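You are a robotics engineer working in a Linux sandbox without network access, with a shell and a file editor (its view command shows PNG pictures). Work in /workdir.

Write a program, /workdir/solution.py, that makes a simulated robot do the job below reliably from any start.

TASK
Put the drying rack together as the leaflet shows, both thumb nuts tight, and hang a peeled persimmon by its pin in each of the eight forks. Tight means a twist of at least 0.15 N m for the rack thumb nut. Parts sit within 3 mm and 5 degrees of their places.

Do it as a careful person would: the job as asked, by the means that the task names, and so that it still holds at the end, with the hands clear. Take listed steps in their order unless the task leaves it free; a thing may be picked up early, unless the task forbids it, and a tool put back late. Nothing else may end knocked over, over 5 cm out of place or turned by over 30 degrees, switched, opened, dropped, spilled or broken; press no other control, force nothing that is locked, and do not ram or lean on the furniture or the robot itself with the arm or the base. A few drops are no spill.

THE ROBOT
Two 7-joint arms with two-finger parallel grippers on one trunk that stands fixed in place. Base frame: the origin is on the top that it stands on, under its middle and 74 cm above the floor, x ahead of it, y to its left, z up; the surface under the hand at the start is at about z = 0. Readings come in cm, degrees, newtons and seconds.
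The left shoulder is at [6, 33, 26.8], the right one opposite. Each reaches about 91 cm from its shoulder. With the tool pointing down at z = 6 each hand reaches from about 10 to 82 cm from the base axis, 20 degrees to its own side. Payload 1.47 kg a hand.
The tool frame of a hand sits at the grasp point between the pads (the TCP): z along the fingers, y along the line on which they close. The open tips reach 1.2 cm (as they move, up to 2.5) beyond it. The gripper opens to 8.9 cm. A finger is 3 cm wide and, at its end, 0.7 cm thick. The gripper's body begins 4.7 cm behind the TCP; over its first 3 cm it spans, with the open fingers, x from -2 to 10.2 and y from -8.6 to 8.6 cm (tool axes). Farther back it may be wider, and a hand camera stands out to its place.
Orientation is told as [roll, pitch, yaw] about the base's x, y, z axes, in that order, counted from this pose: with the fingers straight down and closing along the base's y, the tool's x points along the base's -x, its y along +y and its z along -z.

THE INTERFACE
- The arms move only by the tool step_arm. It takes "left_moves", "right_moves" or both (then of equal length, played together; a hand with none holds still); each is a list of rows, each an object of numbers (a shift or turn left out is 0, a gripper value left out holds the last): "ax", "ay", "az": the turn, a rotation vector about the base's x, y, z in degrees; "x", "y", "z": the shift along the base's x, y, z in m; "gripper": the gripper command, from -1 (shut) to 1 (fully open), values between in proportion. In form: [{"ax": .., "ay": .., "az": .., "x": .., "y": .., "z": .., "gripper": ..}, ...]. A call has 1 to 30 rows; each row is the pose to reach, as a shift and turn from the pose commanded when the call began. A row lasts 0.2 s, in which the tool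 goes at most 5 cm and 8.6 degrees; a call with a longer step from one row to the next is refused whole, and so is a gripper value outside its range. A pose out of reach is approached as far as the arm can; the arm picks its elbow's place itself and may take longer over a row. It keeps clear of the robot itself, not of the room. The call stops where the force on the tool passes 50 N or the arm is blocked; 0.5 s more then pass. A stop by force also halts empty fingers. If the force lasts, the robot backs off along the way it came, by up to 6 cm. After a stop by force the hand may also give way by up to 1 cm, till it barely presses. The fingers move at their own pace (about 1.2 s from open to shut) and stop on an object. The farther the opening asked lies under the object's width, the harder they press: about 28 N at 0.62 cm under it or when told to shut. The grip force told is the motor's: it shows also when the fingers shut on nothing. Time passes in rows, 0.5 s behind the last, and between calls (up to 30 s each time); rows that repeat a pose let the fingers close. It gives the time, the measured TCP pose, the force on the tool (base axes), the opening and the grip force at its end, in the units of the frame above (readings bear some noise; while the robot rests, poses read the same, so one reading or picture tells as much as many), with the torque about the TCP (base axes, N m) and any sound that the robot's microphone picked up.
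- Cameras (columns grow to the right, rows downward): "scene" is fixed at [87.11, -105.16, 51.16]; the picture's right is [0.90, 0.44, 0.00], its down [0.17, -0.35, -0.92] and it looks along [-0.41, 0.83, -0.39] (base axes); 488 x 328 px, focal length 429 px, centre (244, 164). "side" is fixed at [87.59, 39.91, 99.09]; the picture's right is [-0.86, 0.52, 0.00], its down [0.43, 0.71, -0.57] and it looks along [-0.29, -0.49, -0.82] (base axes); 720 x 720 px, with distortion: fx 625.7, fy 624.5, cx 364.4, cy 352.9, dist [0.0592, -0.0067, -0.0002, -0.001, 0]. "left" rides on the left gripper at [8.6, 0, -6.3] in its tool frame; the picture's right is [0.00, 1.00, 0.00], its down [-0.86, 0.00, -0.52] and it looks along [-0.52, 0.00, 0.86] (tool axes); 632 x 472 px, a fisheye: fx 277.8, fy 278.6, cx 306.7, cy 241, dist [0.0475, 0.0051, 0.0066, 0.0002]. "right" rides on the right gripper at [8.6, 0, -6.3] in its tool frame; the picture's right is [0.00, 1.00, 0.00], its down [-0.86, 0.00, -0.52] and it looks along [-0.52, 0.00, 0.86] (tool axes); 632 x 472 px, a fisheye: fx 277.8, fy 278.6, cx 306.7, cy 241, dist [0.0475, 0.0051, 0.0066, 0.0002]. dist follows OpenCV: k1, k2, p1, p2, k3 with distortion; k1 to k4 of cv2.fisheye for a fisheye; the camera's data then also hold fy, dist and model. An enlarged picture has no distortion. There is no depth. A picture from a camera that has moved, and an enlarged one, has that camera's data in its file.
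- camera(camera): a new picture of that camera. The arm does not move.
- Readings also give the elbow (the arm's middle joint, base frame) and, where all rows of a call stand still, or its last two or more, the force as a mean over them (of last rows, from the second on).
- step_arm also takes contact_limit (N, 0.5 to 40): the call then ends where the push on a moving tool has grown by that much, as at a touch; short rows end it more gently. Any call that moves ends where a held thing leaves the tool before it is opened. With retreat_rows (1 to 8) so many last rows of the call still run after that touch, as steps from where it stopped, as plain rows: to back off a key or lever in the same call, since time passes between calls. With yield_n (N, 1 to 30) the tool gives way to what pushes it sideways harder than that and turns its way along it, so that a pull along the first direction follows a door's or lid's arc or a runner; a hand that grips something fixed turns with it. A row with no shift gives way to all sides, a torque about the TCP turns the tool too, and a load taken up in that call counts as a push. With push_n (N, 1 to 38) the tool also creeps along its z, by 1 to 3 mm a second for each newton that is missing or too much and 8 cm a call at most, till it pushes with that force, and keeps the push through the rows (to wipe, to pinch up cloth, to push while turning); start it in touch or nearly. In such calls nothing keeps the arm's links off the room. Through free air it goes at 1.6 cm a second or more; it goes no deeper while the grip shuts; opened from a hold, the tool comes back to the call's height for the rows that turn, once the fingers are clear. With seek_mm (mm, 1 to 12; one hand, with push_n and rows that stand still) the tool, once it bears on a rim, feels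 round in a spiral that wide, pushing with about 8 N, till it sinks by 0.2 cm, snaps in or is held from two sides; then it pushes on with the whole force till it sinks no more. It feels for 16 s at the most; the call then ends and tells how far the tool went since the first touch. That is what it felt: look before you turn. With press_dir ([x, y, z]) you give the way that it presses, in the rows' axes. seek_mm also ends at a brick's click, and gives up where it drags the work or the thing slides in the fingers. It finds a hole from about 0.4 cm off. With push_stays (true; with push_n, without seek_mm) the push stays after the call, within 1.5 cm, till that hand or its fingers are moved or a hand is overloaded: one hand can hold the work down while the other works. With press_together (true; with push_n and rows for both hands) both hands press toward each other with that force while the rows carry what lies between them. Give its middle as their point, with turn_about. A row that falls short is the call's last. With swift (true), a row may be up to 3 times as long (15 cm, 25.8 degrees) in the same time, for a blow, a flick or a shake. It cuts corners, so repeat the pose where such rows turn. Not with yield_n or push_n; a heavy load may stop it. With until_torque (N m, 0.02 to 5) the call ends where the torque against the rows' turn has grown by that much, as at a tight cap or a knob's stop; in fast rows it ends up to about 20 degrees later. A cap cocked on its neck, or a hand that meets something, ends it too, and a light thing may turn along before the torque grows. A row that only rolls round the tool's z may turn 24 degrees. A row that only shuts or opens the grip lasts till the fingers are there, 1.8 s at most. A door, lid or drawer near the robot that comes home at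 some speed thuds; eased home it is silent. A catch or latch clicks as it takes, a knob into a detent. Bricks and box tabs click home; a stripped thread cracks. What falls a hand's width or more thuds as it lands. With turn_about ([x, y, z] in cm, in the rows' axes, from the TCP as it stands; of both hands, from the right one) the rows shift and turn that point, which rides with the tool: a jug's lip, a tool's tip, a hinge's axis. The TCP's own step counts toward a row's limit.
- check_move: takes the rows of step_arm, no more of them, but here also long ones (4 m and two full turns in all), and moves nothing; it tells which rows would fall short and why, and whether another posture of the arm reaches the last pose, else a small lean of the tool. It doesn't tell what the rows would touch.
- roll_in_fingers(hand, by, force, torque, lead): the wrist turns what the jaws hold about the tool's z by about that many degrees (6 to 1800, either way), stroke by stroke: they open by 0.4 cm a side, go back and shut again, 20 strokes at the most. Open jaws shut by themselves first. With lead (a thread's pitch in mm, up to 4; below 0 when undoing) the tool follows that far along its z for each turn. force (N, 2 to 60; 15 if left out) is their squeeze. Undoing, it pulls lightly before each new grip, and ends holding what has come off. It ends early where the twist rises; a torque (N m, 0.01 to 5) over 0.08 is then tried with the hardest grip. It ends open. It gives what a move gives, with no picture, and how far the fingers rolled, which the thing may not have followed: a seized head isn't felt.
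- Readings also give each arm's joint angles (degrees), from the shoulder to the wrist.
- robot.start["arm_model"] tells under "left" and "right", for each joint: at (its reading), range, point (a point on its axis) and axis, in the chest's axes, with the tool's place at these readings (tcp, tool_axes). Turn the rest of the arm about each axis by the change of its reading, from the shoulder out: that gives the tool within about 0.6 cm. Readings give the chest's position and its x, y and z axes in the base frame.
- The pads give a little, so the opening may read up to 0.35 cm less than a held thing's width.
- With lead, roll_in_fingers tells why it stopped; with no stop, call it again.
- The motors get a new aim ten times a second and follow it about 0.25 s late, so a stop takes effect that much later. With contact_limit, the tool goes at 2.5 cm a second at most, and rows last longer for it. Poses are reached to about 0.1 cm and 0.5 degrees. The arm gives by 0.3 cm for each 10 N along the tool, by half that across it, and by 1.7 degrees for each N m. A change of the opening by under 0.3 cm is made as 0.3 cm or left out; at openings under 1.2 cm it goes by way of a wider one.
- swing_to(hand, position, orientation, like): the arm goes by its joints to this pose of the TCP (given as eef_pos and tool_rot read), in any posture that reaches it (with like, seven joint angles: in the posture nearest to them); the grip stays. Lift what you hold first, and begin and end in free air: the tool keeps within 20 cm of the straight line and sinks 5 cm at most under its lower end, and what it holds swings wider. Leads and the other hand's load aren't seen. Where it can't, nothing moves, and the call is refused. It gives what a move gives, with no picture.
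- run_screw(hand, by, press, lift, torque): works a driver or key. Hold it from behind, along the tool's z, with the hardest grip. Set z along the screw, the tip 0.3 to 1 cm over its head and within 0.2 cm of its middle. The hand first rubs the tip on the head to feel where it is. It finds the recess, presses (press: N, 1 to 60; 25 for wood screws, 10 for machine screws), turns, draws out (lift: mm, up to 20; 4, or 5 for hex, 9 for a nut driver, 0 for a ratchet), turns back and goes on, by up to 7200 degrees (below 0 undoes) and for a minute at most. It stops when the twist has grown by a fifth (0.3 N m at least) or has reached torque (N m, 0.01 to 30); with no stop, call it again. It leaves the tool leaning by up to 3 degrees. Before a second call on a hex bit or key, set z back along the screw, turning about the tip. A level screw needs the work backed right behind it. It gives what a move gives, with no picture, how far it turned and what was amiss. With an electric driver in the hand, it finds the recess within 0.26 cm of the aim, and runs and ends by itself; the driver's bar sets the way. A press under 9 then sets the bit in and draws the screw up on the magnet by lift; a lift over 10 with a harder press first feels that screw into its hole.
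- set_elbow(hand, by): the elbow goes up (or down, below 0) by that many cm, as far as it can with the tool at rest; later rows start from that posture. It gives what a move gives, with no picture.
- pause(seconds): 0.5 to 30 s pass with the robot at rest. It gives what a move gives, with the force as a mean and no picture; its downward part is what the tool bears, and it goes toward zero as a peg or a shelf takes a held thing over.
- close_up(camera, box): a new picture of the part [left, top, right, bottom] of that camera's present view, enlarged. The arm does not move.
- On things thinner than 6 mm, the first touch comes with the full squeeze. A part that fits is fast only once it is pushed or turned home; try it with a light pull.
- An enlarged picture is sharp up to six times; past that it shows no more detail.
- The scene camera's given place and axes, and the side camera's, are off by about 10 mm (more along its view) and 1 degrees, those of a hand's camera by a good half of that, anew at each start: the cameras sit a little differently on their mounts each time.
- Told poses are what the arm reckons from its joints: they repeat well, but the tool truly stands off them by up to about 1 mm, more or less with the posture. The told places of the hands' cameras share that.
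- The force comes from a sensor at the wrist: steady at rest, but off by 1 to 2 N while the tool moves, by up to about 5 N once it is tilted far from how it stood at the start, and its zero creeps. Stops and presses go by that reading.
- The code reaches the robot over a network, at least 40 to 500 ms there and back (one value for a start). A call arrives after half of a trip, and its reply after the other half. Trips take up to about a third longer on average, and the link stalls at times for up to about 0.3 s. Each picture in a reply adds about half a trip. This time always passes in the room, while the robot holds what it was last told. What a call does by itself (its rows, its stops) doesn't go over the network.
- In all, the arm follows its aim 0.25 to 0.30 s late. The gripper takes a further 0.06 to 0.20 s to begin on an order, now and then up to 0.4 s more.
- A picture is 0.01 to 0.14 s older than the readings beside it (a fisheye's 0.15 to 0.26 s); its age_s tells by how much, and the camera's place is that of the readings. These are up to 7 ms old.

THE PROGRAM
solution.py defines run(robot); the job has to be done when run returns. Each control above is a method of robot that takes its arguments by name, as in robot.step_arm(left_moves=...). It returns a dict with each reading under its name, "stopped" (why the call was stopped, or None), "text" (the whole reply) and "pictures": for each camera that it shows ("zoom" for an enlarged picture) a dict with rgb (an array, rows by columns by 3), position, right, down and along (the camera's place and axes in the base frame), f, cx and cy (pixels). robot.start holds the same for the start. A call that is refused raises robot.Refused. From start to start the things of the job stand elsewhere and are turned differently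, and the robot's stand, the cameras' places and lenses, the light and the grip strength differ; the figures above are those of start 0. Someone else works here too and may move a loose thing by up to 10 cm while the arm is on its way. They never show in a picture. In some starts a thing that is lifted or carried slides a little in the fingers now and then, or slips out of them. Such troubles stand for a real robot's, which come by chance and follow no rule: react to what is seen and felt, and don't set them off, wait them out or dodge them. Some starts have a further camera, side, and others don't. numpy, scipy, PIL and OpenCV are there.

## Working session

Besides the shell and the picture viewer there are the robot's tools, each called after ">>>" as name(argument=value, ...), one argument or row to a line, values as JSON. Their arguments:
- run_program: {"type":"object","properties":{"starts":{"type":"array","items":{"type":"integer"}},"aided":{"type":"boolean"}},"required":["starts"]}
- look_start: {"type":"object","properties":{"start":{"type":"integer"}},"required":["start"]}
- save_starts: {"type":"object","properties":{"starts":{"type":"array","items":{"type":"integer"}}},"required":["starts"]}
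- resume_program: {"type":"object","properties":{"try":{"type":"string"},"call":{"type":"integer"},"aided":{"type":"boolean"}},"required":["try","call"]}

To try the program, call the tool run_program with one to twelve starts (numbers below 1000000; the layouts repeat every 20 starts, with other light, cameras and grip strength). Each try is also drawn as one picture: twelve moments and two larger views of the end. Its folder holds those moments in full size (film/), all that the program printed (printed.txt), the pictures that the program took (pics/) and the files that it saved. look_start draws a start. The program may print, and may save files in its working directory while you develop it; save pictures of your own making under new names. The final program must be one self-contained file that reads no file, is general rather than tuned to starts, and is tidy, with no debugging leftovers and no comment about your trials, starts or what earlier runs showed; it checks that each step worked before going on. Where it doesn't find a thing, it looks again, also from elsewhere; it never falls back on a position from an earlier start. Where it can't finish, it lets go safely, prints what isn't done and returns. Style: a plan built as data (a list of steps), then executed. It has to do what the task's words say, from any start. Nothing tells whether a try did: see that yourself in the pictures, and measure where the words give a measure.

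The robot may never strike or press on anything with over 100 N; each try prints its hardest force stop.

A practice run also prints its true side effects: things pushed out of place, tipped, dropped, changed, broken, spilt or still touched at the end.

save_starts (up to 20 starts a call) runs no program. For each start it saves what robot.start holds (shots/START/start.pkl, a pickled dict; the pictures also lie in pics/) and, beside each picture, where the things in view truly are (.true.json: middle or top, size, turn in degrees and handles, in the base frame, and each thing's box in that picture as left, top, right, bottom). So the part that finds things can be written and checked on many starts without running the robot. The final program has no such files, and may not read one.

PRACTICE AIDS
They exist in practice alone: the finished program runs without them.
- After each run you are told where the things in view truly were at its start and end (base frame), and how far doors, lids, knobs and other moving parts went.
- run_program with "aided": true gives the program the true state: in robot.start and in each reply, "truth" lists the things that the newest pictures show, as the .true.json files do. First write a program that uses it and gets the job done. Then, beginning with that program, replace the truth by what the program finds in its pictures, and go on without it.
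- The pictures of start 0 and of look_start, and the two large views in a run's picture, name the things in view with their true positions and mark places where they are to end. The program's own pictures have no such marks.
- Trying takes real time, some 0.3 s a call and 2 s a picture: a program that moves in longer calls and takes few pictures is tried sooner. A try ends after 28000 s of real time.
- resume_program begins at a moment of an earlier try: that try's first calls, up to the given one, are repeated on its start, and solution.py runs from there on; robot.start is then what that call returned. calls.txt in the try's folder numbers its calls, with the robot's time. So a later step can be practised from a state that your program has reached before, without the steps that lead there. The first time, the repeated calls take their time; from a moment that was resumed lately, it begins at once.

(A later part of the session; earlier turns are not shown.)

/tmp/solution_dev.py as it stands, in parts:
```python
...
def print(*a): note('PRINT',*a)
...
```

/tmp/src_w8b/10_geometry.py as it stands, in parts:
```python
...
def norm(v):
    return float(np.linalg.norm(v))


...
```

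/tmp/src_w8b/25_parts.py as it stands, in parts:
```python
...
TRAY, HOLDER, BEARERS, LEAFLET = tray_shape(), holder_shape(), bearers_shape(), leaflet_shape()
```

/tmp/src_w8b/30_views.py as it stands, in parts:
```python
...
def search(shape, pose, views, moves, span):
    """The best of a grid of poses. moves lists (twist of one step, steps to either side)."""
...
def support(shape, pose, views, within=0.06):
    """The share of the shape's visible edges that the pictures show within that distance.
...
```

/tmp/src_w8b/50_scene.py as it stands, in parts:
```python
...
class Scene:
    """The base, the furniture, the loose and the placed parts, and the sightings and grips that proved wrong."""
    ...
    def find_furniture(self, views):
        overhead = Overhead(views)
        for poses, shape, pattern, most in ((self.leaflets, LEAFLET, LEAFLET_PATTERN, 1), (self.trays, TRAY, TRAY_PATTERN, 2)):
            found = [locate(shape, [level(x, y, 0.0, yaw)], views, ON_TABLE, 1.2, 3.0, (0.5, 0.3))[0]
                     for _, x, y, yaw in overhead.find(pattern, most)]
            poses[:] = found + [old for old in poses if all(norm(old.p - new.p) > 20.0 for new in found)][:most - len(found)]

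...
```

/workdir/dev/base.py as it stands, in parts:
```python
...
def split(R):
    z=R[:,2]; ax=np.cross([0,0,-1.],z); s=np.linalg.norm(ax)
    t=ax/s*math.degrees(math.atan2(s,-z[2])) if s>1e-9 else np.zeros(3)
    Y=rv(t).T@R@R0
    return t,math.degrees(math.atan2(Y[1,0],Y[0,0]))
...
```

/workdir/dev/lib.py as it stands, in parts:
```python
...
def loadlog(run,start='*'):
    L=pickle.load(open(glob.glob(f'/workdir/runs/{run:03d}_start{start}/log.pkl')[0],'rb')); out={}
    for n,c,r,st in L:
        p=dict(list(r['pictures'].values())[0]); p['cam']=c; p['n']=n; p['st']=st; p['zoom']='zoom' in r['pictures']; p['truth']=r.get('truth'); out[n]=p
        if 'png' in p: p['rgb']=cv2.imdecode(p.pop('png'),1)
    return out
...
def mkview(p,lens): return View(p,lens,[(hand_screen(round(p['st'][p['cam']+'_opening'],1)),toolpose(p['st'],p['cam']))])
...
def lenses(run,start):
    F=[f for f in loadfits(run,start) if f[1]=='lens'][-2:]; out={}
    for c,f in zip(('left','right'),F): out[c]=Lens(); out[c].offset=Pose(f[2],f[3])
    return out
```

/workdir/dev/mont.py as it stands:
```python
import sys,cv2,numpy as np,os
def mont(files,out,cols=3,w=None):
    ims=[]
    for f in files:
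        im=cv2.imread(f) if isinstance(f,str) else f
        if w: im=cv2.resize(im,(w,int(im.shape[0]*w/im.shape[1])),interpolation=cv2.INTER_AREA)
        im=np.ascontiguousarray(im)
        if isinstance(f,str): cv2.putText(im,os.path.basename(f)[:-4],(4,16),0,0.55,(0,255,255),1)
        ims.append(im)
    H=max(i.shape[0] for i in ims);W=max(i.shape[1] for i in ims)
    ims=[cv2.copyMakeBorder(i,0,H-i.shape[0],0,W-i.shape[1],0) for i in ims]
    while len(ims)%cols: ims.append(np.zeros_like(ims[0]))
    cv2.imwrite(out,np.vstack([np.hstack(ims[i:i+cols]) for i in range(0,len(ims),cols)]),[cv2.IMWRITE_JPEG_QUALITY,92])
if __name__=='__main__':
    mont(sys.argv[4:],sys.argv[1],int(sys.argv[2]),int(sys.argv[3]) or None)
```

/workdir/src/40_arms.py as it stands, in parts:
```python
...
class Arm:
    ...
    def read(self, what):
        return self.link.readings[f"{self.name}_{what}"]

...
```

View /tmp/m.png

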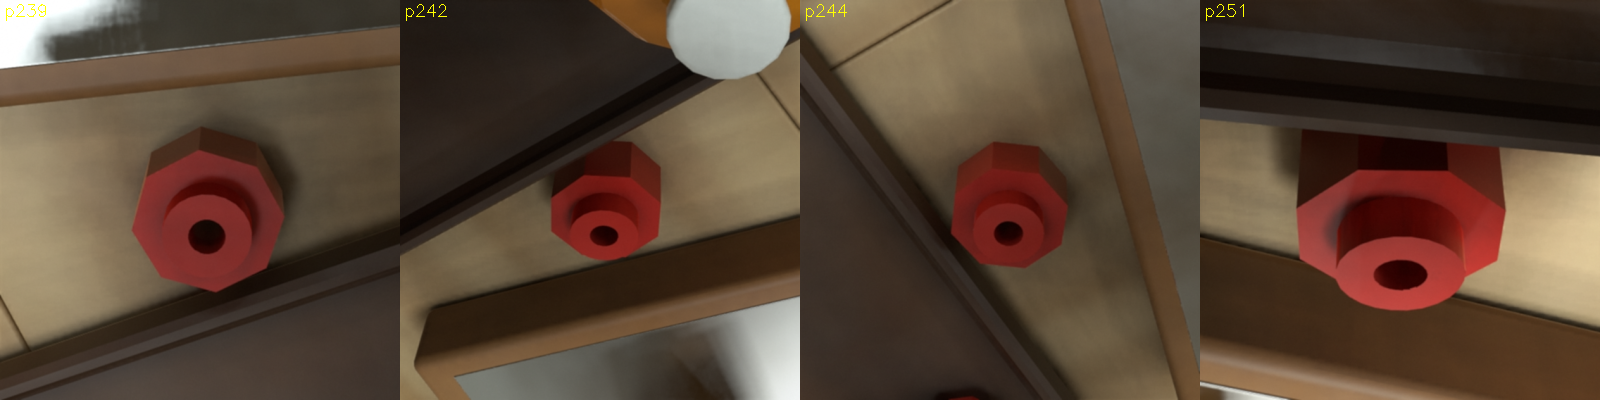

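```bash
cd /workdir; cat > solution.py <<'E'
import cv2,numpy as np
def run(robot):
    print(robot.start['text'][:1500])
    for cam in ('scene','side'):
        try:
            p=robot.camera(camera=cam)['pictures'][cam]; v=np.array([48,7,8.])-p['position']; z=v@p['along']; u=p['cx']+p['f']*(v@p['right'])/z; w=p['cy']+p['f']*(v@p['down'])/z; h=p['f']*14/z
            cv2.imwrite(f'peek_{cam}.png',np.asarray(robot.close_up(camera=cam,box=[int(u-h),int(w-h),int(u+h),int(w+h)])['pictures']['zoom']['rgb'])[:,:,::-1])
        except Exception as e: print(cam,e)
    cv2.imwrite('peek_right.png',np.asarray(robot.close_up(camera='right',box=[200,120,420,340])['pictures']['zoom']['rgb'])[:,:,::-1])
    print(robot.pause(seconds=1)['text'][:1200])
E
```

```text
(no output)
```

>>> resume_program(
  try="039_start44",
  call=253,
)

```text
start 44: the program ran to its end; ended at 636 s after 6 calls; force stops 0; side effects: gam right is still touched; picture: runs/042_start44/film.png
truly, at the start (base frame, cm): drying rack base middle [52.8, -4.4, 2.4], turned -15.0 degrees; rack post middle [43.4, -42.9, 7.1], turned 89.0 degrees; rack post middle [43.5, -33.9, 7.1], turned 89.0 degrees; fork rail middle [52.5, 27.0, 2.3], turned -180.0 degrees; peeled persimmon middle [64.3, -46.9, 3.8], turned 89.0 degrees; peeled persimmon middle [64.5, -38.7, 3.8], turned 126.0 degrees; peeled persimmon middle [67.4, -21.4, 3.3], turned -104.0 degrees; peeled persimmon middle [55.3, -46.8, 3.8], turned -160.0 degrees; peeled persimmon middle [55.5, -38.6, 3.8], turned -123.0 degrees; peeled persimmon middle [55.6, -30.4, 3.8], turned -86.0 degrees; peeled persimmon middle [63.0, 15.0, 3.8], turned -48.0 degrees; peeled persimmon middle [54.9, 13.3, 3.8], turned 90.0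 degrees; rack thumb nut middle [48.4, 11.7, 1.5], turned 43.0 degrees; rack thumb nut middle [43.0, 11.9, 1.5], turned -178.0 degrees; fork rail tray middle [52.5, 22.0, 0.8], turned 90.0 degrees; drying rack leaflet middle [23.9, -2.9, 13.3], turned 90.0 degrees
truly, at the end (base frame, cm): drying rack base middle [52.8, -4.4, 2.4], turned -15.0 degrees; rack post middle [60.6, -6.4, 8.6], turned 75.0 degrees; rack post middle [45.1, -2.4, 8.6], turned 165.0 degrees; fork rail middle [52.9, -4.4, 13.3], turned 165.0 degrees; peeled persimmon middle [64.3, -46.9, 3.8], turned 89.0 degrees; peeled persimmon middle [64.5, -38.7, 3.8], turned 126.0 degrees; peeled persimmon middle [67.4, -21.4, 3.3], turned -104.0 degrees; peeled persimmon middle [55.3, -46.8, 3.8], turned -160.0 degrees; peeled persimmon middle [55.5, -38.6, 3.8], turned -123.0 degrees; peeled persimmon middle [55.6, -30.4, 3.8], turned -86.0 degrees; peeled persimmon middle [63.0, 15.0, 3.7], turned -48.0 degrees; peeled persimmon middle [54.9, 13.3, 3.7], turned 90.0 degrees; rack thumb nut middle [48.2, 7.3, 1.0], turned 30.0 degrees; rack thumb nut middle [43.0, 11.9, 1.4], turned -178.0 degrees; fork rail tray middle [52.5, 22.0, 0.7], turned 90.0 degrees; drying rack leaflet middle [23.9, -2.9, 13.3], turned 90.0 degrees
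time_s: 632.5
left_eef_pos: [43.0, 46.03, 34.98]
left_tool_rot: [-0.1, 0.1, -160.7]
left_contact_force: [-0.3, 0.6, 0.4]
left_ft_torque: [-0.09, -0.05, -0.02]
left_opening: 8.89
left_gripper_force: 0.1
left_joint angles: [-34.8, -17.2, 12.9, 114.0, 3.7, 82.7, -3.6]
left_elbow: [3.59, 29.9, 56.3]
right_eef_pos: [48.14, 8.17, 3.95]
right_tool_rot: [0.1, -15.3, -83.1]
right_contact_force: [-0.8, 0.5, 0.3]
right_ft_torque: [-0.14, -0.04, 0.01]
right_opening: 4.58
right_gripper_force: 0.1
right_joint angles: [32.3, 45.9, 21.9, 83.9, -29.5, 66.5, -32.3]
right_elbow: [25.59, -18.32, 43.69]
right joints allow a turn about the tool's z of: [250.0, -150.0]
chest position: [-0.01, 0.01, 26.79]
chest axes: [[1.0, 0.0, 0.0], [0.0, 1.0, 0.0], [0.0, 0.0, 1.0]]
stopped in row 7 (right hand): the force on the tool changed by as much as was asked; the commanded pose now lies on the row's line, as far along as the tool got
time_s: 635.5
left_eef_pos: [43.0, 46.03, 34.98]
left_tool_rot: [-0.1, 0.1, -160.7]
left_contact_force: [-0.2, 0.5, 0.5]
left_mean force: [-0.24, 0.59, 0.41]
left_ft_torque: [-0.07, -0.04, -0.02]
left_opening: 8.89
left_gripper_force: 0.1
left_joint angles: [-34.8, -17.2, 12.9, 114.0, 3.7, 82.7, -3.6]
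left_elbow: [3.59, 29.9, 56.3]
right_eef_pos: [48.15, 8.17, 3.95]
right_tool_rot: [0.1, -15.3, -83.1]
right_contact_force: [-0.6, 0.3, 0.6]
right_mean force: [-0.72, 0.3, 0.41]
right_ft_torque: [-0.13, -0.02, 0.0]
right_opening: 4.58
right_gripper_force: 0.0
right_joint angles: [32.3, 46.0, 21.9, 83.8, -29.5, 66.5, -32.3]
right_elbow: [25.59, -18.32, 43.69]
chest position: [-0.01, 0.01, 26.79]
chest axes: [[1.0, 0.0, 0.0], [0.0, 1.0, 0.0], [0.0, 0.0, 1.0]]
```

```bash
cd /workdir; python3 dev/mont.py /tmp/m.png 3 520 runs/042_start44/peek_*.png
```

```text
(no output)
```

View /tmp/m.png

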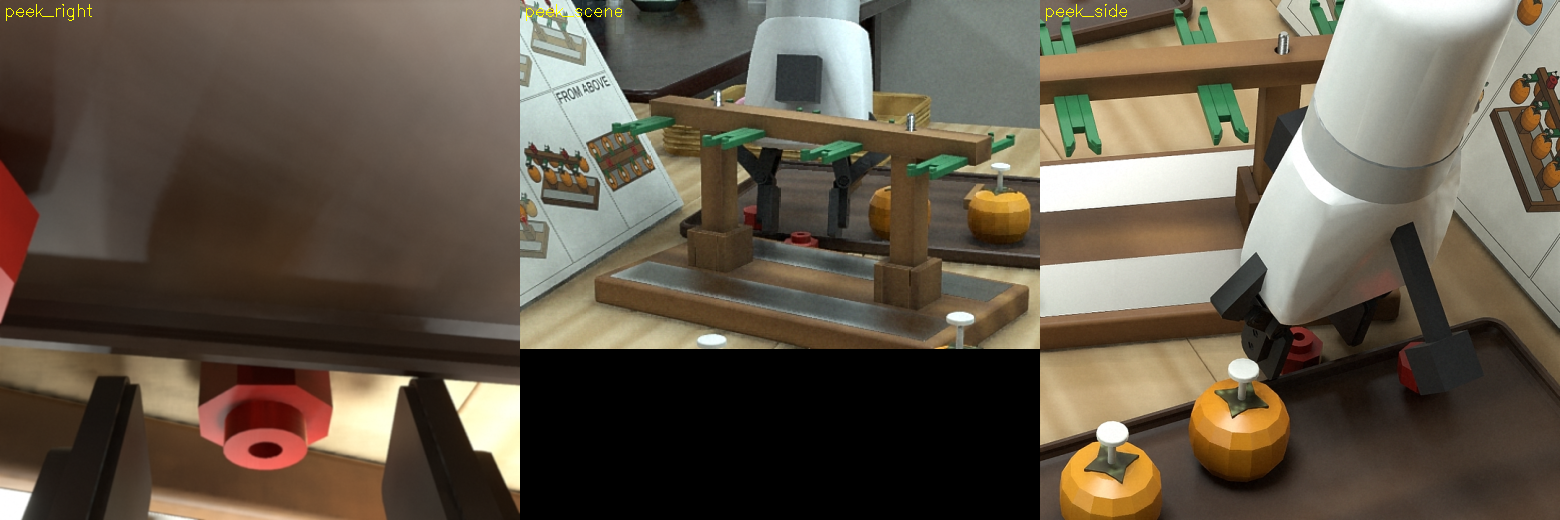

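```bash
cd /workdir; sed -n 60,84p src/25_parts.py; sed -n 108,134p src/35_overhead.py; cat > /tmp/t22.py <<'E'
exec(open('/workdir/dev/lib.py').read())
for run,s in ((39,44),(39,35),(39,46),(39,13),(39,17),(39,8),(39,50)):
    L=loadlog(run,s); Ls=lenses(run,s)
    wide=[k for k in L if not L[k]['zoom']]
    T={t['name']:t for k in L for t in (L[k]['truth'] or []) if 'tray' in t['name']}
    print(s,[(t['centre'],t['yaw'],t['size']) for t in T.values()])
    for ks in (wide[:6],wide[6:12],wide[12:18]):
        if len(ks)<6: continue
        V=[mkview(L[k],Ls[L[k]['cam']]) for k in ks]
        sc=Scene([]); sc.find_furniture(V); print('   ',ks[0],[(p.p.round(2),round(p.yaw,1),round(support(TRAY,p,V),2)) for p in sc.trays],[(p.p.round(1),round(p.yaw,1)) for p in sc.leaflets])
E
python3 /tmp/t22.py
```

```text
def tray_shape():
    shape = Shape(0.7, 0.6)
    shape.prism(oblong(-15.3, 15.3, -12.3, 12.3), 0, TRAY_FLOOR, top=0, bottom=0, sides=0)
    for side in (-1, 1):
        shape.prism(oblong(-15.3, 15.3, 12.3, 12.8) * side, 0, TRAY_RIM, sides=0, creases=False)
        shape.prism(oblong(15.3, 15.8, -12.3, 12.3) * side, 0, TRAY_RIM, sides=0, creases=False)
    return shape.done()


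def holder_shape():
    """The sleeve that a post stands in on its tray."""
    shape = Shape(1.0)
    shape.prism(square(1.75), 0, 2.0)
    return shape.done()


def bearers_shape():
    """The two bars in the rail's tray, under a rail that is centred on them."""
    shape = Shape(1.0, 0.4)
    for outline in mirrored(5.6, 6.4, -3.0, 3.0):
        shape.prism(outline, TRAY_FLOOR - TRAY_RIM, 0.0)
    return shape.done()


    return [oblong(-x - width, x + width, -y - width, y + width), oblong(-x, x, -y, y)]


def leaflet_strip(z):
    """The patches for the sheet at that height: pale along it, and not beside it."""
    y = leaflet_front(z)
    return [("pale", z, [oblong(-20.5, 20.5, y - 0.4, y + 0.8)], 0.33),
            ("pale", z, [oblong(x, x + 2.5, y - 1.0, y + 1.0) for x in (-24.0, 21.5)], -0.17)]


BASE_PATTERN = Pattern([("warm", 2.0, mirrored(-12.6, 12.6, 2.9, 6.4), -1.0),
                        ("warm", 2.0, [oblong(-13.6, 13.6, -2.0, 2.0)], 0.5),
                        ("warm", 2.0, frame(13.2, 7.0, 1.0), 0.5)], range(0, 180, 3), 0.2, 12.0)
TRAY_PATTERN = Pattern([("light", 1.0, frame(14.4, 11.4, 1.4), -1.0),
                        ("light", 1.0, frame(16.3, 13.3, 1.4), 1.0)], range(0, 180, 3), 0.3, 20.0)
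LEAFLET_PATTERN = Pattern([("pale", 0.0, [oblong(-20.5, 20.5, -12.0, -10.4)], -0.5),
                           *leaflet_strip(1.5), *leaflet_strip(5.0), *leaflet_strip(9.0)], range(30, 150, 3), 0.4, 20.0)
RAIL_PATTERN = Pattern([("green", 1.6, [o + [x, 0] for x in FORK_PLACES for o in mirrored(-0.9, 0.9, 1.6, 5.6)], 1.0),
                        ("green", 1.6, [oblong(x - 2.4, x + 2.4, -6, 6) for x in (-8, 0, 8)], -1.0)], range(0, 180, 3), 0.3, 12.0)
STANDING_POST_PATTERN = Pattern([patch for z in (3.0, 5.0, 7.5, 10.0) for patch in
                                 (("wood", z, disc(0.8), 0.25), ("wood", z, band(1.7, 2.6), -0.25))], range(1), 0.15, 3.0)
LYING_POST_PATTERN = Pattern([("wood", 1.6, [oblong(-5, 5, -0.8, 0.8)], 1.0),
                              ("wood", 1.6, frame(5.8, 1.5, 0.8), -1.0)], range(0, 180, 6), 0.25, 4.0)
NUT_PATTERN = Pattern([("red", 1.6, disc(1.2), 1.0), ("red", 1.6, band(2.0, 3.0), -1.0)], range(1), 0.3, 2.4)
FRUIT_PATTERN = Pattern([("orange", 2.6, band(1.0, 2.4), 1.0), ("orange", 2.6, band(3.1, 3.9), -0.6)], range(1), 0.35, 4.4)


44 [([54.5, -38.6, 1.3], 89.0, [26.0, 32.0, 2.5]), ([52.5, 22.0, 0.8], 90.0, [26.0, 32.0, 1.5])]
    12 [(array([52.68, 22.14, -0.26]), 0.4, 0.61), (array([ 54.57, -38.61,  -0.13]), -1.2, 0.52)] [(array([24.1, -3. ,  0. ]), 90.4)]
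    152 [(array([ 54.57, -38.59,  -0.13]), -1.2, 0.52), (array([52.73, 22.13, -0.26]), 0.3, 0.61)] [(array([24.1, -3. ,  0. ]), 90.1)]
    185 [(array([ 55.02, -38.73,  -0.12]), -1.0, 0.49), (array([52.57, 22.03, -0.29]), -0.1, 0.51)] [(array([24. , -3. , -0.1]), 90.4)]
35 [([52.5, -38.0, 1.3], 90.0, [26.0, 32.0, 2.5]), ([52.8, 22.1, 0.8], 93.0, [26.0, 32.0, 1.5])]
    12 [(array([52.99, 22.25, -0.  ]), 3.2, 0.68), (array([ 52.67, -37.88,  -0.07]), -0.0, 0.53)] [(array([23.9, -7.8, -0.1]), 90.0)]
    64 [(array([52.99, 22.27, -0.04]), 3.1, 0.68), (array([ 52.66, -37.84,  -0.06]), 0.0, 0.54)] [(array([23.9, -7.8, -0.1]), 89.9)]
    180 [(array([52.98, 22.25, -0.04]), 3.1, 0.64), (array([ 52.66, -37.86,  -0.07]), 0.1, 0.54)] [(array([23.9, -7.8, -0.1]), 89.9)]
46 [([51.9, -38.2, 1.3], 90.0, [26.0, 32.0, 2.5]), ([51.8, 20.7, 0.8], 89.0, [26.0, 32.0, 1.5])]
    12 [(array([51.92, 20.73, -0.07]), -0.7, 0.67), (array([ 52.08, -38.22,  -0.09]), -0.6, 0.58)] [(array([ 23.8, -13.2,   0.2]), 90.4)]
    65 [(array([51.92, 20.72, -0.08]), -0.7, 0.68), (array([ 52.09, -38.21,  -0.1 ]), -0.6, 0.56)] [(array([ 23.9, -13.3,   0.2]), 90.6)]
    241 [(array([51.9 , 20.67, -0.08]), -0.8, 0.62), (array([ 52.07, -38.23,  -0.1 ]), -0.6, 0.6)] [(array([ 23.9, -13.3,   0.3]), 90.6)]
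13 [([53.4, -43.0, 1.3], 92.0, [26.0, 32.0, 2.5]), ([52.7, 17.1, 0.8], 89.0, [26.0, 32.0, 1.5])]
    12 [(array([52.91, 17.23, -0.07]), -1.4, 0.6), (array([ 53.36, -42.97,  -0.15]), 1.9, 0.51)] [(array([ 23.7, -14.3,   0.1]), 91.6)]
    66 [(array([52.87, 17.19, -0.07]), -1.4, 0.68), (array([ 53.45, -42.93,  -0.1 ]), 1.9, 0.54)] [(array([ 23.8, -14.3,   0.1]), 91.6)]
    168 [(array([ 53.44, -42.9 ,  -0.11]), 1.8, 0.56), (array([52.85, 17.21, -0.08]), -1.4, 0.62)] [(array([ 23.7, -14.3,   0.1]), 91.6)]
17 [([53.1, -47.8, 1.3], 88.0, [26.0, 32.0, 2.5]), ([51.8, 12.8, 0.8], 91.0, [26.0, 32.0, 1.5])]
    12 [(array([ 53.33, -47.77,   0.  ]), 177.5, 0.62), (array([52.01, 12.77, -0.1 ]), 0.9, 0.66)] [(array([ 24. , -18.1,  -0.1]), 90.2)]
    241 [(array([ 53.31, -47.76,  -0.01]), 177.6, 0.59), (array([52.01, 12.77, -0.1 ]), 0.9, 0.64)] [(array([ 24.7, -18.5,  -0.1]), 91.9)]
    382 [(array([ 53.29, -47.75,  -0.01]), 177.6, 0.61), (array([51.99, 12.75, -0.11]), 0.9, 0.64)] [(array([ 24.7, -18.5,  -0.1]), 91.9)]
8 [([52.6, -38.4, 1.3], 83.0, [26.0, 32.0, 2.5]), ([52.5, 22.0, 0.8], 90.0, [26.0, 32.0, 1.5])]
    12 [(array([ 52.8 , -38.57,  -0.15]), 172.9, 0.54), (array([52.69, 21.92, -0.08]), 0.3, 0.52)] [(array([24.2, -8.1,  0.2]), 90.1)]
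    90 [(array([52.75, 21.89, -0.11]), 0.2, 0.52), (array([ 52.79, -38.58,  -0.15]), 172.8, 0.57)] [(array([24.1, -8.1,  0.2]), 89.8)]
    339 [(array([52.78, 21.9 , -0.13]), 0.2, 0.55), (array([ 52.83, -38.58,  -0.14]), 172.8, 0.59)] [(array([24.2, -8.1,  0.1]), 89.9)]
50 [([53.0, -38.1, 1.3], 86.0, [26.0, 32.0, 2.5]), ([52.5, 22.0, 0.8], 90.0, [26.0, 32.0, 1.5])]
    12 [(array([52.52, 22.05, -0.08]), -0.1, 0.62), (array([ 53.06, -38.09,  -0.08]), 176.0, 0.57)] [(array([24. , -7.8, -0.1]), 89.9)]
    62 [(array([52.54, 22.04, -0.1 ]), -0.1, 0.62), (array([ 53.08, -38.08,  -0.05]), 175.9, 0.6)] [(array([24. , -7.9, -0.1]), 89.9)]
    155 [(array([52.52, 22.05, -0.08]), -0.1, 0.65), (array([ 53.05, -38.09,  -0.05]), 176.0, 0.59)] [(array([24. , -7.9, -0. ]), 89.9)]
```

```bash
cd /workdir; awk '$1>=148 && $1<=330' runs/039_start50/log.txt | grep -v "check_move\|recognise\|loose\|step_arm" | cut -c1-200
```

```text
150 DROP post [61.7 -5.9 14.9] base [ 6.7 -2.5  9.6]
150 TROUBLE injected
150 PRINT the post at the second socket: injected
155 MOVED rack post [ 58.9 -15.    6.6] yaw -87.0 tilt 0 4.1
170 locate post [ 58.94 -14.93  -0.01] y3.2 t0.1 sup 0.46 moved [-0.   -0.01 -0.06]
172 locate post [ 58.98 -14.93  -0.04] y92.2 t0.1 sup 0.56 moved [ 0.03 -0.01 -0.09]
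172 inspected r post [ 59.  -14.9   5.2] t0 sup [0.46, 0.63] true [58.9, -15.0, 6.6] t0
175 settled post [ 58.97 -14.93  -0.02] y92.9 t0.1 sup [0.47, 0.63, 0.51]
179 took post open 4.0 r [58.83, -14.79, 12.79] [0.0, 0.2, -177.2] F [0.5, 0.0, -0.6] T [-0.01, 0.07, -0.01] o 2.01 g 27.6 q [-12, 27, 35, 104, -19, 55, 29]
181 in hand post change [-0.08 -0.04  0.01 -0.49  0.04 -0.01] o 2.01 g 27.7
182 locate base [54.58 -5.07 -0.  ] y14.2 t0.0 sup 0.61 moved [-0.01  0.03  0.  ]
184 touch -0.04 z 4.76 in base [ 7.99 -0.57] F [0.7 0.1 0.5]
186 touch -0.98 z 3.78 in base [7.91 0.06] F [ 0.6 -0.8 -0.9]
187 pressed True -0.00 [7.95 0.06 1.96]
187 leave r [62.25, -3.11, 12.79] [-0.3, 0.2, -165.8] F [0.7, -1.1, 5.6] T [-0.16, 0.05, -0.02] o 2.01 g 27.9 q [4, 43, 35, 79, -25, 65, 28]
187    held at [-0.05  0.06 -0.04]
192 MOVED rack post [62.3 -3.1  8.6] yaw -76.0 tilt 0 4.6
192 locate post [62.28 -3.05  1.99] y103.9 t0.2 sup 0.50 moved [-0.05  0.05 -0.01]
192 CONFIRMED the second socket [-0.04  0.07 -0.01] t0.1 time 479.8
197 locate rail [52.49 27.01  1.5 ] y-0.1 t0.2 sup 0.72 moved [ 0.06  0.01 -0.06]
197 inspected l rail [52.5 27.   2.3] t0 sup [0.72] true [52.5, 27.0, 2.3] t0
201 settled rail [52.46 27.01  1.5 ] y-0.1 t0.0 sup [0.7, 0.66]
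205 took rail open 4.4 l [52.52, 27.06, 6.24] [0.2, -0.3, 179.5] F [-0.3, 0.4, -1.0] T [-0.07, -0.05, -0.02] o 2.4 g 28.2 q [8, 15, -1, 128, 1, 37, 6]
209 DROP rail [53.7  9.  17.5] base [ 2.6 13.9 16.7]
209 TROUBLE injected
209 PRINT the rail at the posts: injected
214 MOVED fork rail [53.8 19.9  2.3] yaw -170.0 tilt 4 7.2
229 locate rail [53.71 19.82  1.54] y10.1 t4.2 sup 0.65 moved [-0.08 -0.09 -0.04]
232 locate rail [53.75 19.85  1.56] y10.1 t4.3 sup 0.68 moved [-0.05 -0.06 -0.02]
235 locate rail [53.75 19.85  1.56] y10.1 t4.3 sup 0.69 moved [-0.04 -0.06 -0.02]
235 INSPECTED l rail [53.8 19.9  2.4] t4 sup [0.6, 0.7, 0.73] true [53.8, 19.9, 2.3] t4
239 settled rail [53.75 19.86  1.57] y10.0 t4.3 sup [0.61, 0.7, 0.73, 0.68]
243 took rail open 4.4 l [46.07, 18.57, 6.87] [0.7, -4.7, -169.9] F [-0.1, 0.3, -0.8] T [-0.07, 0.04, -0.02] o 2.4 g 28.1 q [16, 9, 3, 134, 4, 40, 26]
245 MOVED fork rail [54.6 -5.1 17.5] yaw -166.0 tilt 0 29.3
245 in hand rail change [-0.03 -0.04  0.08  0.04 -0.05  0.14] o 2.4 g 28.1
246 locate base [54.13 -5.24  0.  ] y14.2 t0.0 sup 0.67 moved [-0.44 -0.17  0.  ]
248 touch -0.58 z 14.92 in base [ 0.9  -0.05] F [0.  0.3 1. ]
250 touch 0.00 z 14.92 in base [ 0.06 -0.12] F [-0.4  0.5  0.6]
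252 touch 0.00 z 14.92 in base [-0.08 -0.15] F [-0.3  0.4  1. ]
254 touch 0.00 z 14.92 in base [ 0.05 -0.06] F [-0.3  0.6  0.6]
256 touch 0.00 z 14.92 in base [ 0.02 -0.23] F [-0.3  0.3  0.7]
258 touch -1.28 z 13.64 in base [ 0.16 -0.07] F [-0.1  0.3  0.3]
261 pressed True 0.13 [ 0.13 -0.16 12.63]
261 leave l [46.57, -7.34, 15.48] [-0.1, 0.0, -165.9] F [-0.3, 0.3, 4.7] T [-0.05, 0.01, -0.02] o 2.4 g 28.1 q [36, 24, 11, 98, -5, 58, 62]
261    held at [ 0.13 -0.16  0.13]
266 MOVED fork rail [54.3 -5.3 14.7] yaw -166.0 tilt 9 2.8
266 locate rail [53.63 -4.68 12.62] y19.0 t1.3 sup 0.29 moved [-0.51  0.55  0.12]
270 locate rail [54.18 -4.81 12.59] y17.3 t1.5 sup 0.31 moved [0.04 0.42 0.09]
271 TROUBLE the rail doesn't sit in the posts
271 PRINT the rail at the posts: the rail doesn't sit in the posts
290 locate rail [62.05 -3.37 15.15] y14.0 t8.9 sup 0.41 moved [-0.07 -0.02  0.04]
292 locate rail [62.06 -3.34 15.2 ] y14.0 t9.1 sup 0.42 moved [-0.06  0.01  0.09]
295 locate rail [62.04 -3.35 15.14] y14.0 t8.9 sup 0.45 moved [-0.07  0.    0.03]
295 INSPECTED r rail [61.9 -3.4 15.9] t9 sup [0.4, 0.42, 0.5] true [54.3, -5.3, 14.7] t9
299    [set_elbow] right hand out of reach, approached as far as the arm can: row 1
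299 ELBOW right 13.2->13.2 [ 42.96 -45.97  34.97] [-43. -18.  20. 114.   6.  83.  -6.]
303 settled rail [62.04 -3.34 15.14] y14.0 t8.9 sup [0.4, 0.42, 0.5, 0.37]
307 took rail open 4.4 r [61.67, -3.49, 19.88] [-0.4, 8.8, -166.0] F [0.6, 0.2, -1.2] T [-0.02, -0.03, -0.01] o 2.4 g 27.9 q [11, 28, 22, 89, -14, 57, 23]
309 MOVED fork rail [46.4 -7.2 17.7] yaw -166.0 tilt 0 8.5
309 in hand rail change [-0.03 -0.01 -0.01 -0.01  0.09  0.03] o 2.4 g 27.5
310 locate base [54.58 -5.08  0.01] y14.2 t0.1 sup 0.65 moved [0.45 0.16 0.01]
312 touch -0.71 z 14.79 in base [ 0.95 -0.03] F [0.6 0.  1.3]
312 TROUBLE the part meets nothing where it should
312 PRINT the rail at the posts: the part meets nothing where it should
315 MOVED fork rail [48.  -6.8 19.8] yaw -166.0 tilt 2 2.7
317 in hand rail change [ 0.03 -0.03 -0.02  0.13  0.14  0.12] o 2.4 g 27.3
318 locate base [54.59 -5.06  0.02] y14.1 t0.1 sup 0.64 moved [0.01 0.02 0.01]
320 touch -0.69 z 14.83 in base [ 0.97 -0.06] F [0.5 0.1 1.3]
320 TROUBLE the part meets nothing where it should
320 PRINT the rail at the posts: the part meets nothing where it should
324 in hand rail change [-0.   -0.01  0.03 -0.   -0.01 -0.12] o 2.4 g 28.0
328 ASIDE [61.9 -3.4 15.9] t9
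```

```bash
cd /workdir; cat > /tmp/t23.py <<'E'
import glob,re,numpy as np
rows=[]
for f in sorted(glob.glob('/workdir/runs/0[2-3][0-9]_start*/log.txt')):
    L=open(f).read().split('\n'); cur=None
    for i,l in enumerate(L):
        if 'settled rail' in l: s=np.array(re.search(r'\[(.*?)\]',l).group(1).split(),float)
        if 'took rail' in l:
            p=np.array(eval(re.search(r'\[(.*?)\]',l).group(1))); cur=dict(f=f.split('/')[3],n=l.split()[0],off=round(float(np.linalg.norm((p-s)[:2])),1),arm=l.split()[5],touch=0,moved=None,res=None)
        if cur:
            if 'locate base' in l and cur['moved'] is None: cur['moved']=np.array(re.search(r'moved \[(.*?)\]',l).group(1).split(),float)[:2]; cur['sup']=re.search(r'sup (\S+)',l).group(1)
            if ' touch ' in l and 'step_arm' not in l: cur['touch']+=1
            if 'pressed' in l: cur['press']=l.split()[3]
            if 'CONFIRMED the posts' in l or 'TROUBLE' in l or 'ASIDE' in l:
                cur['res']='ok' if 'CONF' in l else l[:60]; rows.append(cur); cur=None
rows=[r for r in rows if r['moved'] is not None]
print(len(rows),'touch counts',np.bincount([r['touch'] for r in rows]))
M=np.array([np.linalg.norm(r['moved']) for r in rows]); print(np.percentile(M,[50,90,99]))
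for r in rows:
    if r['res']!='ok' or r['off']>3 or r['touch']>3 or np.linalg.norm(r['moved'])>0.2: print(r)
E
python3 /tmp/t23.py | cut -c1-230
```

```text
72 touch counts [ 0  2 65  1  1  0  1  0  0  0  0  0  0  0  0  0  0  0  0  0  0  0  1  0
  0  0  0  1]
[0.08744138 0.20378804 0.4734098 ]
{'f': '020_start3', 'n': '105', 'off': 0.1, 'arm': 'l', 'touch': 2, 'moved': array([ 0.09, -0.2 ]), 'res': 'ok', 'sup': '0.64', 'press': '0.03'}
{'f': '020_start9', 'n': '105', 'off': 0.1, 'arm': 'l', 'touch': 2, 'moved': array([0.03, 0.28]), 'res': 'ok', 'sup': '0.68', 'press': '0.07'}
{'f': '024_start9', 'n': '202', 'off': 0.0, 'arm': 'l', 'touch': 2, 'moved': array([0.07, 0.24]), 'res': 'ok', 'sup': '0.68', 'press': '0.04'}
{'f': '025_start16', 'n': '273', 'off': 8.0, 'arm': 'l', 'touch': 2, 'moved': array([0.08, 0.15]), 'res': "294 TROUBLE the rail doesn't sit in the posts", 'sup': '0.69', 'press': '0.01'}
{'f': '025_start16', 'n': '326', 'off': 0.6, 'arm': 'r', 'touch': 1, 'moved': array([-0.07, -0.16]), 'res': '331 TROUBLE the part meets nothing where it should', 'sup': '0.63'}
{'f': '025_start17', 'n': '259', 'off': 8.1, 'arm': 'r', 'touch': 2, 'moved': array([-0.01,  0.15]), 'res': "269 TROUBLE the rail doesn't go down on the posts", 'sup': '0.58', 'press': '0.58'}
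{'f': '026_start8', 'n': '107', 'off': 0.0, 'arm': 'l', 'touch': 2, 'moved': array([-0.22, -0.01]), 'res': 'ok', 'sup': '0.69', 'press': '0.00'}
{'f': '027_start33', 'n': '358', 'off': 8.0, 'arm': 'l', 'touch': 27, 'moved': array([0.46, 0.03]), 'res': 'ok', 'sup': '0.66', 'press': '0.13'}
{'f': '030_start48', 'n': '107', 'off': 0.0, 'arm': 'l', 'touch': 4, 'moved': array([-0.12, -0.06]), 'res': 'ok', 'sup': '0.67', 'press': '-0.02'}
{'f': '032_start52', 'n': '146', 'off': 0.0, 'arm': 'l', 'touch': 2, 'moved': array([-0.08, -0.19]), 'res': 'ok', 'sup': '0.64', 'press': '0.03'}
{'f': '039_start50', 'n': '243', 'off': 7.8, 'arm': 'l', 'touch': 6, 'moved': array([-0.44, -0.17]), 'res': "271 TROUBLE the rail doesn't sit in the posts", 'sup': '0.67', 'press': '0.13'}
{'f': '039_start50', 'n': '307', 'off': 0.4, 'arm': 'r', 'touch': 1, 'moved': array([0.45, 0.16]), 'res': '312 TROUBLE the part meets nothing where it should', 'sup': '0.65'}
{'f': '039_start50', 'n': '359', 'off': 0.4, 'arm': 'r', 'touch': 22, 'moved': array([0.  , 0.02]), 'res': "419 TROUBLE the rail doesn't sit in the posts", 'sup': '0.64', 'press': '-0.59'}
```

```bash
cd /workdir; cat src/38_recognise.py; sed -n 125,149p src/37_kinds.py; grep -n "^def \|^class " src/30_views.py; sed -n '/^def locate/,/^def cal/p' src/30_views.py
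```

```text
# ------------------------------------------------- a part that lies any which way

class Likeness:
    """Rates many poses of a part at once by one picture's edges and colours, blurred to a scale."""

    def __init__(self, view, kind, near):
        self.view, self.kind = view, kind
        self.density = view.focal[0] / norm(near - view.eye.p)
        image, sigma = view.smooth(0.03 * self.density)
        shade = 30.0 + np.linalg.norm(image, axis=2, keepdims=True)
        gx, gy = (cv2.Sobel(image, cv2.CV_32F, *order) * sigma / 4 / shade for order in ((1, 0), (0, 1)))
        doubled = np.dstack([(gx * gx - gy * gy).sum(2), 2 * (gx * gy).sum(2)])
        strength = np.sqrt(np.linalg.norm(doubled, axis=2, keepdims=True))
        layers = np.dstack([doubled / (strength + CLEAR_EDGE) ** 2 / sigma, colour_layers(view)[kind.colour]])
        uncovered = view.uncovered(but=(BASE, HOLDER, RAIL, POST if kind is not POSTS else None))
        self.layers = np.float32(layers * uncovered[..., None])
        self.blurred = self.layers

    def blur(self, scale):
        sigma = max(1.0, scale * self.density)
        self.blurred = cv2.GaussianBlur(self.layers, (0, 0), sigma)
        edges = self.blurred[..., :2] * 1.5 * sigma
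        self.blurred[..., :2] = edges / np.maximum(np.linalg.norm(edges, axis=2, keepdims=True), 1.0)

    def under(self, pixels):
        column, row = np.moveaxis(np.rint(pixels.clip(0, self.view.size - 1)).astype(int), -1, 0)
        return self.blurred[row, column]

    def rate(self, origins, axes):
        shape, view = self.kind.shape, self.view
        eyes = np.einsum("nji,nj->ni", axes, view.eye.p - origins)
        first, second = (eyes @ normals.T - (normals * shape.points).sum(1) for normals in (shape.face, shape.other))
        shown = np.where(shape.crease, np.maximum(first, second) > 0, first * second < 0)
        which, index = np.nonzero(shown & (~shape.crease | (np.arange(len(shape.points)) % 2 == 0)))
        points, tangents = (np.einsum("nij,nj->ni", axes[which], table[index]) for table in (shape.points, shape.tangents))
        pixels = view.project(origins[which] + points)
        du, dv = unit(view.project(origins[which] + points + 0.05 * tangents) - pixels).T
        edges, weight = self.under(pixels), shape.weight[index] * (1 + shape.crease[index])
        match = edges[:, 0] * (dv * dv - du * du) - edges[:, 1] * 2 * du * dv
        inner = self.kind.coloured[::len(self.kind.coloured) // 30]
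        colour = self.under(view.project(origins[:, None] + inner @ axes.transpose(0, 2, 1)))[..., 2].mean(1)
        return np.bincount(which, weight * match, len(origins)) / (np.bincount(which, weight, len(origins)) + 8.0) + 0.6 * colour


def fittest(scores, axes, count):
    """The indices of the best poses, of which no more than a twelfth point the same way."""
    kept, crowds = [], collections.Counter()
    for i in np.argsort(-scores):
        way = tuple(np.rint(2.5 * axes[i, :, 2]))
        crowds[way] += 1
        if crowds[way] <= count / 12:
            kept.append(i)
    return kept[:count]


def recognise(thing, views, floor):
    """The pose and support of a part near where it was seen, by letting many poses climb toward the pictures."""
    kind, shape, chance = thing.kind, thing.kind.shape, np.random.default_rng(0)
    judges = [Likeness(view, kind, thing.middle) for view in views]
    middle = vec(0.0, 0.0, kind.middle)
    levers = np.sqrt([(np.cross(shape.points - middle, axis) ** 2).sum(1).mean() for axis in np.eye(3)])

    def rate(middles, axes):
        origins = middles - axes @ middle
        sunk = floor - 0.3 - (origins[:, 2] + (axes[:, 2] @ shape.points[::9].T).min(1))
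        return sum(judge.rate(origins, axes) for judge in judges) / len(judges) - 0.3 * np.maximum(sunk, 0.0)

    guessed = chance.choice([guess.R for guess in [thing.pose, *thing.guesses]], 800)
    likely = guessed @ turn(chance.normal(0, 20 / levers ** 0.5, (800, 3)))
    axes = np.concatenate([likely, Rotation.from_quat(chance.normal(size=(800, 4))).as_matrix()])
    middles = thing.middle + chance.normal(0, [1.0, 1.0, 1.3], (len(axes), 3))
    for scale, rounds, count in ((0.9, 8, 900), (0.6, 10, 450), (0.4, 14, 240), (0.25, 20, 120), (0.15, 25, 60), (0.09, 25, 12)):
        for judge in judges:
            judge.blur(scale * min(1.0, levers.mean() / 2.5))
        scores = rate(middles, axes)
        for _ in range(rounds):
            steps = chance.normal(size=(len(axes), 6)) * scale * chance.choice([0.15, 0.4, 1.0], (len(axes), 1))
            trial = middles + steps[:, :3], axes @ turn(np.degrees(1.5 * steps[:, 3:] / levers))
            rated = rate(*trial)
            better = rated > scores
            middles[better], axes[better], scores[better] = trial[0][better], trial[1][better], rated[better]
        kept = fittest(scores, axes, count)
        middles, axes = middles[kept], axes[kept]
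    fits = [fit(shape, Pose(p - R @ middle, R), views, leeway(0.5, 6.0)) for p, R in zip(middles[:6], axes)]
    return max(((pose, support(shape, pose, views)) for pose in fits), key=lambda pair: pair[1])




@dataclass(eq=False)
class Thing:
    """A loose part: how well its colours and its edges were seen, and the ways it may lie till it is seen from near."""

    kind: Kind
    pose: Pose
    guesses: list = field(default_factory=list)
    score: float = 1.0
    shown: float = 1.0

    @property
    def middle(self):
        return self.pose.at([0.0, 0.0, self.kind.middle])

    @property
    def cloud(self):
        return self.pose.at(self.kind.shape.cloud)

    @property
    def merit(self):
        return self.score * self.shown


3:class Lens:
10:class View:
87:class Traces:
139:def search(shape, pose, views, moves, span):
155:def adjust(sightings, pose, prior, stiffness, scale, lens=None):
186:def about(pivot):
193:def leeway(shift, turning, axes=np.eye(3), pivot=np.zeros(3)):
200:def fit(shape, pose, views, stiffness, spans=(0.3, 0.18, 0.12), prior=None):
209:def support(shape, pose, views, within=0.06):
226:def level_moves(reach, turning):
235:def locate(shape, guesses, views, stiffness, reach=1.2, turning=4.5, spans=(0.3, 0.2, 0.15)):
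242:def calibrate(lens, views, base):
def locate(shape, guesses, views, stiffness, reach=1.2, turning=4.5, spans=(0.3, 0.2, 0.15)):
    """The best fit that any of the guesses leads to, and its support."""
    tried = [search(shape, guess, views, level_moves(reach, turning), 1.6 * reach) for guess in guesses]
    fits = [fit(shape, pose, views, stiffness, spans) for pose, _ in sorted(tried, key=lambda pair: -pair[1])[:4]]
    return max(((pose, support(shape, pose, views)) for pose in fits), key=lambda pair: pair[1])


def calibrate(lens, views, base):
```

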